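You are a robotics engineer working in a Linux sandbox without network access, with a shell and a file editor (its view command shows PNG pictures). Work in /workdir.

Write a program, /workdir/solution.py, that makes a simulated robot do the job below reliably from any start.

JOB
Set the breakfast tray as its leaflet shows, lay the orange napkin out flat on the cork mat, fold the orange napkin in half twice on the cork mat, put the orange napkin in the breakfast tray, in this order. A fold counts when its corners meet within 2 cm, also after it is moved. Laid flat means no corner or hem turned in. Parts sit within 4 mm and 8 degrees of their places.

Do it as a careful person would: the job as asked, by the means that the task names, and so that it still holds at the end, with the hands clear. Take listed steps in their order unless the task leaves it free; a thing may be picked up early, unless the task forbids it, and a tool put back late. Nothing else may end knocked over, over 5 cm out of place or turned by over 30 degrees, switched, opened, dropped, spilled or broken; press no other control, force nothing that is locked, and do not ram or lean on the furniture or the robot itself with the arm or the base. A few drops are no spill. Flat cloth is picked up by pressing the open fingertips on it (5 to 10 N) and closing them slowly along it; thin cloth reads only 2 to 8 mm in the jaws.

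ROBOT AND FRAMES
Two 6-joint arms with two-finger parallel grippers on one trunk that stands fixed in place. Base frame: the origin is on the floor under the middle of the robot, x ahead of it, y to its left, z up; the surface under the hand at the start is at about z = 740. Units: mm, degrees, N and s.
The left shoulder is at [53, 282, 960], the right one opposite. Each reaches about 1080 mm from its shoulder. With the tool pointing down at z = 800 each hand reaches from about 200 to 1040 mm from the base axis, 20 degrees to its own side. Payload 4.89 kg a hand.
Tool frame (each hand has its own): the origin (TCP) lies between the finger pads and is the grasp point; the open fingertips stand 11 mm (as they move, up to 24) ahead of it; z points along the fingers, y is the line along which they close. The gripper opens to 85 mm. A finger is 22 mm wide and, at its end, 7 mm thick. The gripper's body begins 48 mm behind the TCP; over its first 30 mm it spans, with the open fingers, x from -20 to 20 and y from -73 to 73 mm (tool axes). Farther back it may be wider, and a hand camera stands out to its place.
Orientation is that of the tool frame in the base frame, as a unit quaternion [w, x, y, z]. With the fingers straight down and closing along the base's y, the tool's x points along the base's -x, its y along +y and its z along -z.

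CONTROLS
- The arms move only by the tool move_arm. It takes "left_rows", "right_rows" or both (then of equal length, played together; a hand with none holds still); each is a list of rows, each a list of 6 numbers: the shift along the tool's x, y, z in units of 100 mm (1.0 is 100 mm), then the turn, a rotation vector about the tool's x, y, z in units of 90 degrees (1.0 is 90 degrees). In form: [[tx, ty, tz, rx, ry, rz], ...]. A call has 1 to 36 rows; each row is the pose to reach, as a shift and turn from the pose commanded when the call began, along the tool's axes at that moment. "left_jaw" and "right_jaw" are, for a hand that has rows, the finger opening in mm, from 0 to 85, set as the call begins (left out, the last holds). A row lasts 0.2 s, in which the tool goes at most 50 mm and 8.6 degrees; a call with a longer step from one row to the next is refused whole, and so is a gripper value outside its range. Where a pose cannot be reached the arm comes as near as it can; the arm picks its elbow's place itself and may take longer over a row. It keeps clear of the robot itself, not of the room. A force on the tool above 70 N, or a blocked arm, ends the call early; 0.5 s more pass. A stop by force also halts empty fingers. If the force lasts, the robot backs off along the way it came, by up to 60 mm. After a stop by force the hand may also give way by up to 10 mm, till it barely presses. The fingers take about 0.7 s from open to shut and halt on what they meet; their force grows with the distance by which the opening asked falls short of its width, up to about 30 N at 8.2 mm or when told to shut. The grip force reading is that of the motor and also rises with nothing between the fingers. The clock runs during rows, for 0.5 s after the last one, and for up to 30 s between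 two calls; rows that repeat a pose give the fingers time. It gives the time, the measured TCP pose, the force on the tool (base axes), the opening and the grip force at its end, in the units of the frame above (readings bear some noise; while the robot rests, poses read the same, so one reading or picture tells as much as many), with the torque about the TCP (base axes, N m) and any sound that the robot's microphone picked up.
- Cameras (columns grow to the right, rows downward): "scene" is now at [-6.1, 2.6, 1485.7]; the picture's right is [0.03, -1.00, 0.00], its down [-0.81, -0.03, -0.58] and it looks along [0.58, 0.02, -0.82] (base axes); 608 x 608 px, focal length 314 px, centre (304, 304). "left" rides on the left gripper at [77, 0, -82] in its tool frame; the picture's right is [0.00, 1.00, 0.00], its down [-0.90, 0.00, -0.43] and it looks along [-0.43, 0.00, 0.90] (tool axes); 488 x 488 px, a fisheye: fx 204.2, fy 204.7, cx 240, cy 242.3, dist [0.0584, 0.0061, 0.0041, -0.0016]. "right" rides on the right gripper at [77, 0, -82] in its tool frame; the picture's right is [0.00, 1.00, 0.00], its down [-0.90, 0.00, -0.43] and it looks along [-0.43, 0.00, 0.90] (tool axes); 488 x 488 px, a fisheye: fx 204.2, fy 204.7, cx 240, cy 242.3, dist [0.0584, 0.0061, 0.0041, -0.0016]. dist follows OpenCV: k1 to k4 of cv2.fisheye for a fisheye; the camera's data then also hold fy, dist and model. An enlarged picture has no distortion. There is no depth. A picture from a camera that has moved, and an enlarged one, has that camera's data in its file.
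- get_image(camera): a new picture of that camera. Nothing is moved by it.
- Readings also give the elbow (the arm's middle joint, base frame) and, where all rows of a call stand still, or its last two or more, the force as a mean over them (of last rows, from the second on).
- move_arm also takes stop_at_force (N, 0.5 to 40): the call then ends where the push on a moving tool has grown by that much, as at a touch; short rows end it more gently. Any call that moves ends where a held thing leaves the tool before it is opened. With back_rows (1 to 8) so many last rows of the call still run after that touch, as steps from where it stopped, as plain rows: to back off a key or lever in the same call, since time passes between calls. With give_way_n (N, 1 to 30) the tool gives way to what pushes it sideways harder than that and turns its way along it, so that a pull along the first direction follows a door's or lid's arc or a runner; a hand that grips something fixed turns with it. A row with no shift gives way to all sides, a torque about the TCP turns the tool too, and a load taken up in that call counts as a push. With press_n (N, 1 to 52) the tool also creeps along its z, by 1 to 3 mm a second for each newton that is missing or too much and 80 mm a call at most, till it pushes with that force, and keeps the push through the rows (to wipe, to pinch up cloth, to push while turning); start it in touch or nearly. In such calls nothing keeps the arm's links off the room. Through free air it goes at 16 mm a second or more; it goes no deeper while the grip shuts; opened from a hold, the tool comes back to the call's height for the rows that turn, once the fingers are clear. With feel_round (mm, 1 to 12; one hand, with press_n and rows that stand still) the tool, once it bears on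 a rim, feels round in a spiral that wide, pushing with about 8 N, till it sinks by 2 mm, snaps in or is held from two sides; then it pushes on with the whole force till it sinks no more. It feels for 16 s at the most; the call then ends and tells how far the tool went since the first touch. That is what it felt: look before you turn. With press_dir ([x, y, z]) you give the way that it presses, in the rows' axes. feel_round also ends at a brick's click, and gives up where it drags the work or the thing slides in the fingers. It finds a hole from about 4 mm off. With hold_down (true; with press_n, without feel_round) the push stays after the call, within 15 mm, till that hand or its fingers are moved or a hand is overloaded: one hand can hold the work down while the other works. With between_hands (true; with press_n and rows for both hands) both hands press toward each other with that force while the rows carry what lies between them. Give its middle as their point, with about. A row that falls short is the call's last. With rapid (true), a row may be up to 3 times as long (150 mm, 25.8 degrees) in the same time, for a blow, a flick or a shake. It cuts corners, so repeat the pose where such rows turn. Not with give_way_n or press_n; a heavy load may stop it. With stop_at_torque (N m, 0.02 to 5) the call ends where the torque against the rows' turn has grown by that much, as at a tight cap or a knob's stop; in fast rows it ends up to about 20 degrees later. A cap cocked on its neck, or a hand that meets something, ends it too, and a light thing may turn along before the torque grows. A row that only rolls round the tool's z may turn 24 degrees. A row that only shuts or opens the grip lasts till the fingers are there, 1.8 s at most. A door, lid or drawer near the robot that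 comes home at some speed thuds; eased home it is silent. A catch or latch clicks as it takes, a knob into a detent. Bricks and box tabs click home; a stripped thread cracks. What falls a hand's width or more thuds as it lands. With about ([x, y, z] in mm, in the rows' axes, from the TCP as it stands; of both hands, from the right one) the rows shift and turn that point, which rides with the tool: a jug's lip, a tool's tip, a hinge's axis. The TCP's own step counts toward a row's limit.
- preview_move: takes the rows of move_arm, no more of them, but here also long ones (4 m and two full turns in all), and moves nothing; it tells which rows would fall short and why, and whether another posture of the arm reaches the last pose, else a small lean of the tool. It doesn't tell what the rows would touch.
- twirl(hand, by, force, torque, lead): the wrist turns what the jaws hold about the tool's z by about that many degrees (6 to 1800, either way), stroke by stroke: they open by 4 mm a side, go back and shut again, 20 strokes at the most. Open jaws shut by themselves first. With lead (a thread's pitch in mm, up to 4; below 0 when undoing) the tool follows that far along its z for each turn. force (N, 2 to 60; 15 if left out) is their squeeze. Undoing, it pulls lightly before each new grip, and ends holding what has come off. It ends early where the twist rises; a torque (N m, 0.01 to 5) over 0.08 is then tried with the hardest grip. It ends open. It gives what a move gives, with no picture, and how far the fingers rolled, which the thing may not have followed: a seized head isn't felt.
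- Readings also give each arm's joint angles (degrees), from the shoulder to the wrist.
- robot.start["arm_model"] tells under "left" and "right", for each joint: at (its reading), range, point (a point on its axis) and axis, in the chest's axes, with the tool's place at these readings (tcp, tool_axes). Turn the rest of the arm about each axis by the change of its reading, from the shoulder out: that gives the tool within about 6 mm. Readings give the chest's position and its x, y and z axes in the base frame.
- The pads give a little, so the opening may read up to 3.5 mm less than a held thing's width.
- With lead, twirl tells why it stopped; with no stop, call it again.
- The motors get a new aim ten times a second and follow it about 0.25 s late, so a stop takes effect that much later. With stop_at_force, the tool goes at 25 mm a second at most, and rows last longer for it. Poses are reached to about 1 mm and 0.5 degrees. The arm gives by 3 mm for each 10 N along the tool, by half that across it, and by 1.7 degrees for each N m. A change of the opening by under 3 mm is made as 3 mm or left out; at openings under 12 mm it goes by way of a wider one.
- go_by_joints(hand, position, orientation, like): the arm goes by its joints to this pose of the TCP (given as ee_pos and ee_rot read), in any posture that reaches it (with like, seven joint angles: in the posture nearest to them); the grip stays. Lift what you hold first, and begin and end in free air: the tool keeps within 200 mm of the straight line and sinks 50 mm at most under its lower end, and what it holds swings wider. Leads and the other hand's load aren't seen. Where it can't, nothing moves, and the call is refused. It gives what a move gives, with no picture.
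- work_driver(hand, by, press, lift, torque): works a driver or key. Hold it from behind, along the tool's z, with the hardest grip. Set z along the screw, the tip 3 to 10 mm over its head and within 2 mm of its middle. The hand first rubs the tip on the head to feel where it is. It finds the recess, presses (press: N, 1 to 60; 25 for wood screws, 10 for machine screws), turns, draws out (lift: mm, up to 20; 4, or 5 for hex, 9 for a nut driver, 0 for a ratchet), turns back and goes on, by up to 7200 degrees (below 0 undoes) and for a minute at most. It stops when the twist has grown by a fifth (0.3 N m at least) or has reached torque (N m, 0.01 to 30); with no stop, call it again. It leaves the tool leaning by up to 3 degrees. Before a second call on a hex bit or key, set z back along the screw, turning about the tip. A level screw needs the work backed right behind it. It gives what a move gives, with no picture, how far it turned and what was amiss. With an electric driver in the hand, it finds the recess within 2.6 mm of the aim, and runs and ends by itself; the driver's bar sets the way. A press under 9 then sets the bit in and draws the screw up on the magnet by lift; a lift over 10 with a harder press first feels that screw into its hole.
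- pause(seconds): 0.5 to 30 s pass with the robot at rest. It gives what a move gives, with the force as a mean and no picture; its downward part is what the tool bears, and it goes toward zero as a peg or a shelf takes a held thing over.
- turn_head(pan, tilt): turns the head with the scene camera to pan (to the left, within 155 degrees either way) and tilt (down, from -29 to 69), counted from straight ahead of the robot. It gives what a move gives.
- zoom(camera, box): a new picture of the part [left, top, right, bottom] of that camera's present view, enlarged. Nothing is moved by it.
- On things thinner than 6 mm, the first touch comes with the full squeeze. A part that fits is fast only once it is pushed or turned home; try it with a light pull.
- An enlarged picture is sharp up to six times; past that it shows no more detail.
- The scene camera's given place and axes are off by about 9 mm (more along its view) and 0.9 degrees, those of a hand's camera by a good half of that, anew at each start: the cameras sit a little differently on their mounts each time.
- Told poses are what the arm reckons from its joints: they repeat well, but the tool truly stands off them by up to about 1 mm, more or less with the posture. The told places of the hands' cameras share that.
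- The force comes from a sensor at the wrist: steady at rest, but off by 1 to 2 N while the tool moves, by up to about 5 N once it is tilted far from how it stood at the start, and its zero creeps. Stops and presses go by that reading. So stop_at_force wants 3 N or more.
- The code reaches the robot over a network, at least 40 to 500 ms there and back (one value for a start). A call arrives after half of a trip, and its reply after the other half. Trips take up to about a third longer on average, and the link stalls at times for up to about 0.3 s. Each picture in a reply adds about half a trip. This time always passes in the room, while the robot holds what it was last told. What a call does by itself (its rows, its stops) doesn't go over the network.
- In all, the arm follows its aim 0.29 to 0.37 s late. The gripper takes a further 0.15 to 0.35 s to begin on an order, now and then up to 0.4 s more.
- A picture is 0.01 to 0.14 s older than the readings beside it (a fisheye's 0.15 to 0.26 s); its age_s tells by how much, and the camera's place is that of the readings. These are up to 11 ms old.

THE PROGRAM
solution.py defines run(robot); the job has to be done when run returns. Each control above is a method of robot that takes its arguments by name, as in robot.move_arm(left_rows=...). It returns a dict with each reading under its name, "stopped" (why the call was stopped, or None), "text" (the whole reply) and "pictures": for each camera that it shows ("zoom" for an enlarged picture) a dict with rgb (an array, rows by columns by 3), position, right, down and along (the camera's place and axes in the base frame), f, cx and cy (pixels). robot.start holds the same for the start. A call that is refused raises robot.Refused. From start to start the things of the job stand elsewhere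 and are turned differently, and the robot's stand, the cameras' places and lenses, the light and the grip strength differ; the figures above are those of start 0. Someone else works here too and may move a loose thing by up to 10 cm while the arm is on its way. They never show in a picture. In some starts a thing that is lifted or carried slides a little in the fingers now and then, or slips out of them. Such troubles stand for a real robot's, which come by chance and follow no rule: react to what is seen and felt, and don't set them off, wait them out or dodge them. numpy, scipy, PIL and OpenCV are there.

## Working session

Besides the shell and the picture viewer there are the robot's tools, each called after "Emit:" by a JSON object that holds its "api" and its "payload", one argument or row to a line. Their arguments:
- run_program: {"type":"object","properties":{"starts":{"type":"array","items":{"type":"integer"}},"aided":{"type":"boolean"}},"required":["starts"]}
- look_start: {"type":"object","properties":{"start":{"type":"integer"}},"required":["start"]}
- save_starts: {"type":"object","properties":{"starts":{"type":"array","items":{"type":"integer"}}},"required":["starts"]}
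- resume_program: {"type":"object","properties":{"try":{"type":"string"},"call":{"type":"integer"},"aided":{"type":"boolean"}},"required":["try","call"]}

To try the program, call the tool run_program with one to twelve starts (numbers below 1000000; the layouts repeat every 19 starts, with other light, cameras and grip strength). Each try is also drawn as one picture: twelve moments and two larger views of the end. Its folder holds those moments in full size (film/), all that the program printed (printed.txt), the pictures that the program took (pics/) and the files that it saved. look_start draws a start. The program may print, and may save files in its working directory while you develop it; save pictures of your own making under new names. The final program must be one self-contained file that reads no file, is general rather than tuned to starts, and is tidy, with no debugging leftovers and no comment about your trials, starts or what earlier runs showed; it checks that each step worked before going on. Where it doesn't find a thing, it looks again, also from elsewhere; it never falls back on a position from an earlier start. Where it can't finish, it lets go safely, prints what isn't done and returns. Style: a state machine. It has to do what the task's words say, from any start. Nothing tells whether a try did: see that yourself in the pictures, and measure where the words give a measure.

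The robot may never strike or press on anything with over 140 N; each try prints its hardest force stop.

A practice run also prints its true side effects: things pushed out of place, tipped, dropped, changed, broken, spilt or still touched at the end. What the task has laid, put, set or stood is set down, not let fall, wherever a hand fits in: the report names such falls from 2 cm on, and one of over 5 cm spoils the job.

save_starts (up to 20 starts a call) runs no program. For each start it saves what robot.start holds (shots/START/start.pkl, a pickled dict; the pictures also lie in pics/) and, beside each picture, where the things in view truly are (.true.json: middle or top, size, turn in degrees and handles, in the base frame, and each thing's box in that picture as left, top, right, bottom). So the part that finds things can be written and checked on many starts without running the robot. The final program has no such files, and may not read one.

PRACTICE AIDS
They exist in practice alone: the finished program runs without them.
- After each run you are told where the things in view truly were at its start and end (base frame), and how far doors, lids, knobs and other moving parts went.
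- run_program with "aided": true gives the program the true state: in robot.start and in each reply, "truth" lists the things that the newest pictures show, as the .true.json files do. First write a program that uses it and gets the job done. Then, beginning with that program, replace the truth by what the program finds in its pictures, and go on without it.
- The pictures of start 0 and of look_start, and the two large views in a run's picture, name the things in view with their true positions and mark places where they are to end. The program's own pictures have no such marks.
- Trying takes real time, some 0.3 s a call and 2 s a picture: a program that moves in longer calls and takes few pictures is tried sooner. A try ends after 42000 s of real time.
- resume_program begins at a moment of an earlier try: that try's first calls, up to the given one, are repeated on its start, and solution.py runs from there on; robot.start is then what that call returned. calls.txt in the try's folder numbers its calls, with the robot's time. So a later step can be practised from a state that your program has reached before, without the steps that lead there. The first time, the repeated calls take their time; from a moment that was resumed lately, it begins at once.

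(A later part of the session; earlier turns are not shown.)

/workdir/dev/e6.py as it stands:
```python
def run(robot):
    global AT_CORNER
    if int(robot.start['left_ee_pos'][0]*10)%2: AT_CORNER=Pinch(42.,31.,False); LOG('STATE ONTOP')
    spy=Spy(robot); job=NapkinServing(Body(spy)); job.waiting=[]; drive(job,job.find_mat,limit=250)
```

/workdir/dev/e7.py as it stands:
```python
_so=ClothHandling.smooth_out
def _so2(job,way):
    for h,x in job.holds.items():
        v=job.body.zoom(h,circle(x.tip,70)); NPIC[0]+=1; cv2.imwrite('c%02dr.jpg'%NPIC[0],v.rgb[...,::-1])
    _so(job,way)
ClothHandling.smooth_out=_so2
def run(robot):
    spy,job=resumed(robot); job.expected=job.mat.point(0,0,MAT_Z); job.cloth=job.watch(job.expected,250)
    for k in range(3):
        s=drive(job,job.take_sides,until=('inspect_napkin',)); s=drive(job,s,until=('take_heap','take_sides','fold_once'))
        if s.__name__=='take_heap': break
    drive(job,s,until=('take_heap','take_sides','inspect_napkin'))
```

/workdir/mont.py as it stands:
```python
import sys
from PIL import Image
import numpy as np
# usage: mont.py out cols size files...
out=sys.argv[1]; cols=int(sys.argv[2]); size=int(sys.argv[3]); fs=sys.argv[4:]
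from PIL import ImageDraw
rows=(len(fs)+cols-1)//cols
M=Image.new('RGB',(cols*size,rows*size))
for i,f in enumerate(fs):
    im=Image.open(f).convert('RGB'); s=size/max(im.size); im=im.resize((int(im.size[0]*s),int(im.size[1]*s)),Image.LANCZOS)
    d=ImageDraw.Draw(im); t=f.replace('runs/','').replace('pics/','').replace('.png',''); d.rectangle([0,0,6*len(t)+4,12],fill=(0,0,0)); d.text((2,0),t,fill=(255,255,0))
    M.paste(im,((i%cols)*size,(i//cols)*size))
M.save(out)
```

Emit:
{"api": "resume_program", "payload": {
  "try": "runs/022_start7",
  "call": 73,
  "aided": true
}}

```text
start 7: the program ran to its end; ended at 317 s after 58 calls; force stops 0; side effects: none; picture: runs/030_start7/film.png
truly, at the start (base frame, mm): egg cup middle [556.0, -425.0, 763.0], turned -90.0 degrees; boiled egg middle [548.0, -316.0, 767.0], turned 102.0 degrees; salt pot middle [523.0, -228.0, 768.0], turned -170.0 degrees; pepper pot middle [577.0, -231.0, 768.0], turned 34.0 degrees; little jam jar middle [612.0, -629.0, 762.0], turned -178.0 degrees; orange napkin middle [715.0, 349.0, 760.0], its own corners [[705.0, 367.0, 741.0], [676.0, 255.0, 743.0], [681.0, 328.0, 787.0], [772.0, 451.0, 741.0]], 22% lying open; cork mat top [713.0, 25.0, 743.0], turned -90.0 degrees; breakfast tray top [738.0, -320.0, 746.0], turned -90.0 degrees; egg ring middle [556.0, -502.0, 746.0], turned -90.0 degrees; breakfast tray middle [738.0, -360.0, 752.0], turned -90.0 degrees
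truly, at the end (base frame, mm): egg cup middle [556.0, -425.0, 763.0], turned -90.0 degrees; boiled egg middle [548.0, -316.0, 767.0], turned 102.0 degrees; salt pot middle [523.0, -228.0, 768.0], turned -170.0 degrees; pepper pot middle [577.0, -231.0, 768.0], turned 34.0 degrees; little jam jar middle [612.0, -629.0, 762.0], turned -178.0 degrees; orange napkin middle [714.0, 31.0, 746.0], its own corners [[567.0, 175.0, 744.0], [852.0, 176.0, 744.0], [858.0, -118.0, 745.0], [581.0, -108.0, 744.0]], 93% lying open; cork mat top [713.0, 25.0, 743.0], turned -90.0 degrees; breakfast tray top [738.0, -320.0, 746.0], turned -90.0 degrees; egg ring middle [556.0, -502.0, 746.0], turned -90.0 degrees
```

```bash
cd /workdir; python3 sm.py 030; ./lg 030_start7 | cut -c1-200 | grep "RESULT\|TAUT\|Error"; python3 mont.py pics/m.png 5 380 runs/030_start7/c*.jpg
```

```text
030_start7   [58 316.6s r685 (.97) sides!S(.91) INS sides!S(.93) INS sides!S(.93) INS
 -> TAUT gain 19 span 286 [0,-1,0] [0,2,0]
RESULT inspect_napkin sides [273.7 299.9 268.7 293] gaps [1.2 4.8 1.1 0] | open 0.91 top 766.0 z [744. 754. 748. 744.] d01,12,23,30,02,13 [258.3 285.6 281.5 277.1 379.2 399]
 -> TAUT gain 12 span 289 [0,-1,-0] [0,1,-0]
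RESULT inspect_napkin sides [280.2 295.5 265.7 296] gaps [2.6 4.7 7.7 1. ] | open 0.93 top 769.0 z [744. 744. 744. 744.] d01,12,23,30,02,13 [283.1 281. 292. 289.2 403.1 406]
 -> TAUT gain 18 span 292 [0,-1,-0] [0,3,-0]
RESULT inspect_napkin sides [250.5 299.2 300.2 294] gaps [3. 6.2 8.2 0] | open 0.93 top 768.0 z [744. 744. 745. 744.] d01,12,23,30,02,13 [285. 294.1 277.2 283.3 413. 392]
```

View /workdir/pics/m.png

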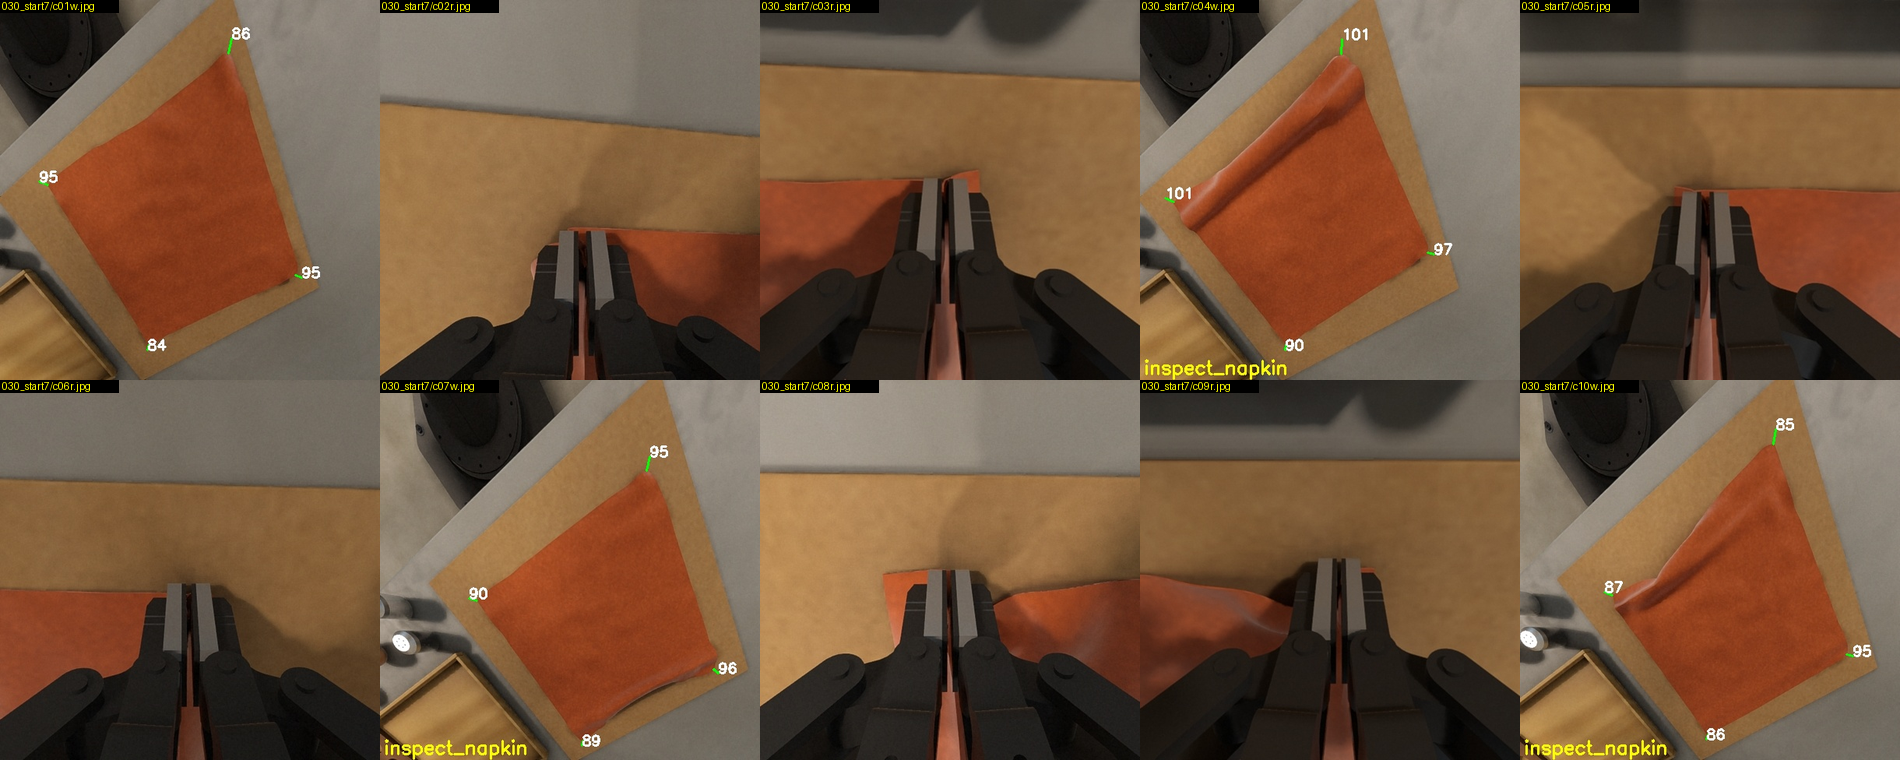

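```bash
cd /workdir; ls dev; wc -l dev/p*.py dev/dbg.py dev/e6.py dev/e7.py; ls runs | tail -20
```

```text
dbg.py
e1.py
e2.py
e3.py
e4.py
e5.py
e6.py
e7.py
e8.py
old_p7.txt
old_p7b.txt
p1_base.py
p2_see.py
p3_parts.py
p4_cloth.py
p5_body.py
p6_tray.py
p7_napkin.py
res.py
t1.py
t2.py
t3.py
t4.py
t5.py
t6.py
t7.py
t8.py
t9.py
tl.py
xlib.py
xs.py
  177 dev/p1_base.py
  133 dev/p2_see.py
  151 dev/p3_parts.py
  115 dev/p4_cloth.py
  190 dev/p5_body.py
  228 dev/p6_tray.py
  450 dev/p7_napkin.py
   70 dev/dbg.py
    4 dev/e6.py
   12 dev/e7.py
 1530 total
022_start0
022_start1
022_start10
022_start11
022_start14
022_start15
022_start17
022_start2
022_start3
022_start4
022_start5
022_start7
023_start7
024_start7
025_start7
026_start7
027_start7
028_start7
029_start7
030_start7
```

```bash
cd /workdir/dev; cat p1_base.py p5_body.py
```

```text
"""Sets the breakfast tray, then spreads, folds and serves the napkin.

Lengths are in mm, angles in degrees, and places in the robot's base frame.
"""
import itertools
from collections import Counter, namedtuple

import cv2
import numpy as np
from scipy.optimize import least_squares
from scipy.spatial.transform import Rotation

UP = np.array([0.0, 0.0, 1.0])
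SIDE = {"left": 1, "right": -1}

TABLE_Z = 740.0
MAT_SIZE = (380.0, 380.0, 3.0)
TRAY_SIZE = (240.0, 330.0, 24.0)
MAT_Z = TABLE_Z + MAT_SIZE[2]
TRAY_FLOOR_Z = TABLE_Z + 6.0

Pose = namedtuple("Pose", "p R")
Hold = namedtuple("Hold", "tip yaw")


# ---------------------------------------------------------------- geometry

def vec(*values):
    return np.array(values, float)


def norm(v):
    return np.linalg.norm(v, axis=-1)


def unit(v):
    return v / np.maximum(norm(v), 1e-9)[..., None]


def at_height(p, z):
    return vec(p[0], p[1], z)


def level(v):
    return at_height(v, 0.0)


def heading(angle):
    a = np.radians(angle)
    return np.stack([np.cos(a), np.sin(a), np.zeros_like(a)], -1)


def bearing(v):
    return np.degrees(np.arctan2(v[..., 1], v[..., 0]))


def wrap(angle, period=360.0):
    return (angle + period / 2) % period - period / 2


def spin(axis, angle):
    return Rotation.from_rotvec(unit(axis) * np.radians(angle)).as_matrix()


def tool_down(yaw):
    """Fingers straight down, closing across the heading `yaw`, with the camera behind."""
    return spin(UP, yaw) @ np.diag([-1.0, 1.0, -1.0])


def circle(centre, radius, count=24):
    return centre + radius * heading(np.arange(count) * 360.0 / count)


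class Slab:
    """A box that lies on the table; `ahead` and `left` are its own axes."""

    def __init__(self, size, x, y, yaw):
        self.size, self.place, self.yaw = size, vec(x, y, yaw), yaw
        self.centre = vec(x, y, TABLE_Z)
        self.ahead, self.left = heading(yaw), heading(yaw + 90.0)

    def point(self, ahead, left, z=TABLE_Z):
        return at_height(self.centre + ahead * self.ahead + left * self.left, z)

    def local(self, points):
        return (points - self.centre) @ np.column_stack([self.ahead, self.left])

    def outside_by(self, points):
        return (np.abs(self.local(points)) - vec(*self.size[:2]) / 2).max(-1)

    def vertices(self):
        a, b, h = self.size
        return np.array([self.point(i * a / 2, j * b / 2, TABLE_Z + k * h)
                         for i in (-1, 1) for j in (-1, 1) for k in (0, 1)])


# ----------------------------------------------------------------- cameras

class View:
    """A picture with its camera; `error` (shift, turn) corrects the camera's told place."""

    def __init__(self, picture, error=(0.0,) * 6):
        self.picture, self.rgb = picture, picture["rgb"]
        told = np.column_stack([picture["right"], picture["down"], picture["along"]])
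        self.position = picture["position"] + told @ error[:3]
        self.axes = told @ Rotation.from_rotvec(np.radians(error[3:])).as_matrix()
        self.focal = vec(picture["f"], picture.get("fy", picture["f"]))
        self.middle = vec(picture["cx"], picture["cy"])
        self.dist = picture.get("dist")

    def _bent(self, angle):
        return angle * np.polyval(np.r_[self.dist[::-1], 1.0], angle ** 2)

    def project(self, points):
        q = (points - self.position) @ self.axes
        if self.dist is None:
            return self.middle + self.focal * q[..., :2] / np.maximum(q[..., 2:], 1.0)
        angle = np.arctan2(norm(q[..., :2]), q[..., 2])
        return self.middle + self.focal * unit(q[..., :2]) * self._bent(angle)[..., None]

    def slopes(self, pixels):
        q = (pixels - self.middle) / self.focal
        if self.dist is None:
            return q
        angles = np.linspace(0.0, 1.5, 300)
        return unit(q) * np.tan(np.interp(norm(q), self._bent(angles), angles))[..., None]

    def on_plane(self, pixels, z):
        rays = self.slopes(pixels) @ self.axes[:, :2].T + self.axes[:, 2]
        return self.position + rays * ((z - self.position[2]) / rays[..., 2:])

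    def pixels_per_mm(self, z):
        """The scale, in the picture's middle, of things at this height."""
        return self.focal[0] * self.axes[2, 2] / (z - self.position[2])

    def holds(self, pixels, margin=2):
        return np.all((pixels >= margin) & (pixels < len(self.rgb) - margin), -1)

    def shows(self, points, margin=2):
        return self.holds(self.project(points), margin)

    def sample(self, image, points):
        return sample(image, self.project(points))

    def zoom_box(self, points):
        """The square of this view whose enlargement frames the points most tightly."""
        size = len(self.rgb)
        wanted = self.slopes(np.clip(self.project(points), 1, size - 1))
        centres = np.arange(8, size, 6)
        x, y, half = (g.ravel() for g in np.meshgrid(centres, centres, np.arange(20, size // 2, 5)))
        fits = (np.minimum(x, y) >= half) & (np.maximum(x, y) + half <= size)
        boxes = np.column_stack([x - half, y - half, x + half, y + half])[fits]
        corners = self.slopes(boxes[:, [[0, 1], [2, 1], [0, 3], [2, 3]]])
        low, high = corners.min(1), corners.max(1)
        centre, span = (low + high) / 2, (high - low).max(1) / 2
        needed = np.maximum(wanted.max(0) - centre, centre - wanted.min(0)).max(1)
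        return boxes[np.argmin(span + 20 * np.maximum(needed - span, 0))].tolist()


def sample(image, pixels):
    grid = np.float32(pixels if pixels.ndim == 3 else pixels[None])
    values = cv2.remap(image, grid[..., 0], grid[..., 1], cv2.INTER_LINEAR)
    return values if pixels.ndim == 3 else values[0]


class Plan:
    """A square grid on a level plane, to look at a picture from straight above."""

    def __init__(self, centre, half, step=1.0):
        self.origin, self.step = centre - vec(half, half, 0), step
        cells = np.arange(int(2 * half / step) + 1)
        self.points = self.point(np.stack(np.meshgrid(cells, cells), -1))

    def point(self, cells):
        return self.origin + self.step * (np.asarray(cells, float) @ np.eye(2, 3))


# ------------------------------------------------------------------- robot

ROW_SECONDS = 0.2
ROW_TURN = 8.0
CALL_ROWS = 36
TRAVEL_SPEED = 230.0
JOINT_RANGE = vec((-165, 165), (-90, 107), (16, 162), (-60, 268), (25, 155), (-170, 170))


def shoulder(hand):
    return vec(60.0, 420.0 * SIDE[hand], 960.0)


def tip_length(opening):
    """How far the fingertips stand ahead of the TCP."""
    return np.sqrt(57.15 ** 2 - (opening / 2 - 5.8) ** 2) - 32.8


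def joint_angles(hand, pose):
    """The arm's angles for a pose with the elbow up, or None beyond its reach."""
    upper, fore, offset, knuckle, tool = 425.0, 392.0, 134.0, 100.0, 242.0
    x, z = pose.R[:, 0], pose.R[:, 2]
    wrist = pose.p - tool * z - shoulder(hand)
    if norm(wrist[:2]) < offset + 5:
        return None
    swing = bearing(wrist) + SIDE[hand] * np.degrees(np.arcsin(offset / norm(wrist[:2])))
    out, hinge = heading(swing), heading(swing + 90.0)
    link = unit(np.cross(z, hinge))
    joint = wrist - knuckle * link
    bend = ((joint @ out) ** 2 + joint[2] ** 2 - upper ** 2 - fore ** 2) / (2 * upper * fore)
    if abs(bend) > 1:
        return None
    elbow = np.arccos(bend)
    lift = np.arctan2(joint @ out, joint[2]) - np.arctan2(fore * np.sin(elbow), upper + fore * bend)
    pitch = lift + elbow + np.arctan2(link[2], link @ out)
    roll = SIDE[hand] * np.arctan2(np.cross(link, x) @ z, -link @ x)
    return np.r_[-SIDE[hand] * swing, np.degrees([lift, elbow, pitch, np.arccos(z @ hinge), roll])]


def reaches(hand, pose):
    angles = joint_angles(hand, pose)
    return angles is not None and bool(np.all((angles > JOINT_RANGE[:, 0]) & (angles < JOINT_RANGE[:, 1])))


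def within_reach(hand, pose):
    """The pose, shifted toward a comfortable distance from the shoulder as far as needed."""
    easy = at_height(shoulder(hand) + 550 * unit(level(pose.p - shoulder(hand))), pose.p[2])
    shifted = (Pose(pose.p + share * (easy - pose.p), pose.R) for share in np.linspace(0, 1, 60))
    return next((option for option in shifted if reaches(hand, option)), pose)


def strain(hand, tip):
    """How far a place for the fingertips lies outside the hand's easy reach."""
    arm = tip + 250 * UP - shoulder(hand)
    return max(0.0, norm(arm) - 860, 340 - norm(level(arm)))


def leaning(hand, hold, opening=0.0, level_tips=False):
    """The most upright pose that brings the fingertips to `hold`."""
    outward = bearing(hold.tip - shoulder(hand))
    yaw = np.clip(hold.yaw, *(outward + 10 * SIDE[hand] + vec(-158, 158)))
    if level_tips:
        outward += wrap(yaw - outward, 180.0)
    turns = (spin(heading(outward - 90), lean) @ tool_down(yaw) for lean in sorted(range(-20, 76, 2), key=abs))
    poses = [Pose(hold.tip - tip_length(opening) * R[:, 2], R) for R in turns]
    return next((pose for pose in poses if reaches(hand, pose)), None) or within_reach(hand, poses[30])


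def between(a, b, share):
    turn = Rotation.from_matrix(a.R.T @ b.R).as_rotvec()
    return Pose(a.p + share * (b.p - a.p), a.R @ Rotation.from_rotvec(share * turn).as_matrix())


def turn_between(a, b):
    return np.degrees(Rotation.from_matrix(a.R.T @ b.R).magnitude())


def yaw_of(pose):
    return bearing(pose.R[:, 1]) - 90.0


class Body:
    """The robot's arms and cameras, in base-frame poses."""

    def __init__(self, robot):
        self.robot, self.readings = robot, robot.start
        self.errors = {camera: np.zeros(6) for camera in ("scene", *SIDE)}
        self.full_views = {}

    def pose(self, hand):
        w, x, y, z = self.readings[hand + "_ee_rot"]
        return Pose(vec(*self.readings[hand + "_ee_pos"]), Rotation.from_quat([x, y, z, w]).as_matrix())

    def opening(self, hand):
        return self.readings[hand + "_opening"]

    def fingertips(self, hand):
        pose = self.pose(hand)
        return pose.p + tip_length(self.opening(hand)) * pose.R[:, 2]

    def shifted(self, hand, shift):
        pose = self.pose(hand)
        return Pose(pose.p + shift, pose.R)

    def raised(self, hand, z):
        return within_reach(hand, self.shifted(hand, max(z - self.pose(hand).p[2], 0) * UP))

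    def _call(self, rows, jaws, **options):
        for hand in rows:
            options[hand + "_rows"] = np.asarray(rows[hand]).tolist()
            if jaws is not None:
                options[hand + "_jaw"] = float(jaws)
        self.readings = self.robot.move_arm(**options)
        return self.readings["stopped"] is None

    def nudge(self, shifts, rows=1, jaws=None, **options):
        """Shifts hands by {hand: vector} from where they were last told to be."""
        ends = {hand: np.r_[shift @ self.pose(hand).R / 100, 0, 0, 0] for hand, shift in shifts.items()}
        return self._call({hand: np.linspace(0, end, rows + 1)[1:] for hand, end in ends.items()}, jaws, **options)

    def stay(self, hands, rows=1, jaws=None, **options):
        return self.nudge(dict.fromkeys(hands, np.zeros(3)), rows, jaws, **options)

    def move(self, paths, speed=TRAVEL_SPEED, jaws=None, settle=0, **options):
        """Takes hands through {hand: [poses]} in step with each other; tells whether they arrived."""
        steps = [{hand: self.pose(hand) for hand in paths}]
        for k in range(max(map(len, paths.values()))):
            legs = {hand: (steps[-1][hand], path[min(k, len(path) - 1)]) for hand, path in paths.items()}
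            count = max(max(norm(b.p - a.p) / (speed * ROW_SECONDS), turn_between(a, b) / ROW_TURN)
                        for a, b in legs.values())
            steps += [{hand: between(*leg, share) for hand, leg in legs.items()}
                      for share in np.linspace(0, 1, int(count) + 2)[1:]]
        steps = steps[1:] + steps[-1:] * settle
        while steps:
            rows = {hand: self._rows(hand, [step[hand] for step in steps[:CALL_ROWS]]) for hand in paths}
            count = min(map(len, rows.values()))
            if not self._call({hand: rows[hand][:count] for hand in paths}, jaws, **options):
                return False
            if any(norm(self.pose(hand).p - aim.p) > 12 for hand, aim in steps[count - 1].items()):
                return False
            steps, jaws = steps[count - 1:] if count < len(steps) else [], None
        return True

    def _rows(self, hand, poses):
        """The poses as rows, up to where their turn nears half a revolution."""
        now = self.pose(hand)
        rows = (np.r_[(pose.p - now.p) @ now.R / 100, Rotation.from_matrix(now.R.T @ pose.R).as_rotvec() * 2 / np.pi]
                for pose in poses)
        return list(itertools.takewhile(lambda row: norm(row[3:]) < 1.9, rows))

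    def route(self, hand, goal, height):
        """A way to `goal` that stays above `height` and turns the wrist through its middle."""
        start = self.raised(hand, height)
        over = within_reach(hand, Pose(at_height(goal.p, max(height, goal.p[2])), goal.R))
        middle = (start.p + over.p) / 2
        outward = bearing(middle - shoulder(hand)) + 12 * SIDE[hand]
        yaws = [wrap(yaw_of(pose) - outward) for pose in (start, over)]
        halfway = (Pose(middle, tool_down(outward + np.mean(yaws))) if abs(yaws[0] - yaws[1]) > 150
                   else between(start, over, 0.5))
        return [start, within_reach(hand, halfway), over, goal]

    def travel(self, goals, height, **options):
        return self.move({hand: self.route(hand, goal, height) for hand, goal in goals.items()}, **options)

    def turn_head(self, pan, tilt):
        self.readings = self.robot.turn_head(pan=float(pan), tilt=float(tilt))
        self.full_views.pop("scene", None)

    def look(self, camera):
        picture = self.robot.get_image(camera=camera)["pictures"][camera]
        self.full_views[camera] = picture, self.pose(camera) if camera in SIDE else None
        return View(picture, self.errors[camera])

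    def zoom(self, camera, points):
        """An enlarged view that frames the points."""
        if camera not in self.full_views:
            self.look(camera)
        picture, then = self.full_views[camera]
        if then is not None:
            now = self.pose(camera)
            points = then.p + (points - now.p) @ now.R @ then.R.T
        box = View(picture, self.errors[camera]).zoom_box(points)
        return View(self.robot.zoom(camera=camera, box=box)["pictures"]["zoom"], self.errors[camera])


def camera_over(hand, point, yaw):
    """The pose, at the point's height, that puts the hand's camera straight above the point."""
    return within_reach(hand, Pose(point + 77.0 * heading(yaw), tool_down(yaw)))
```

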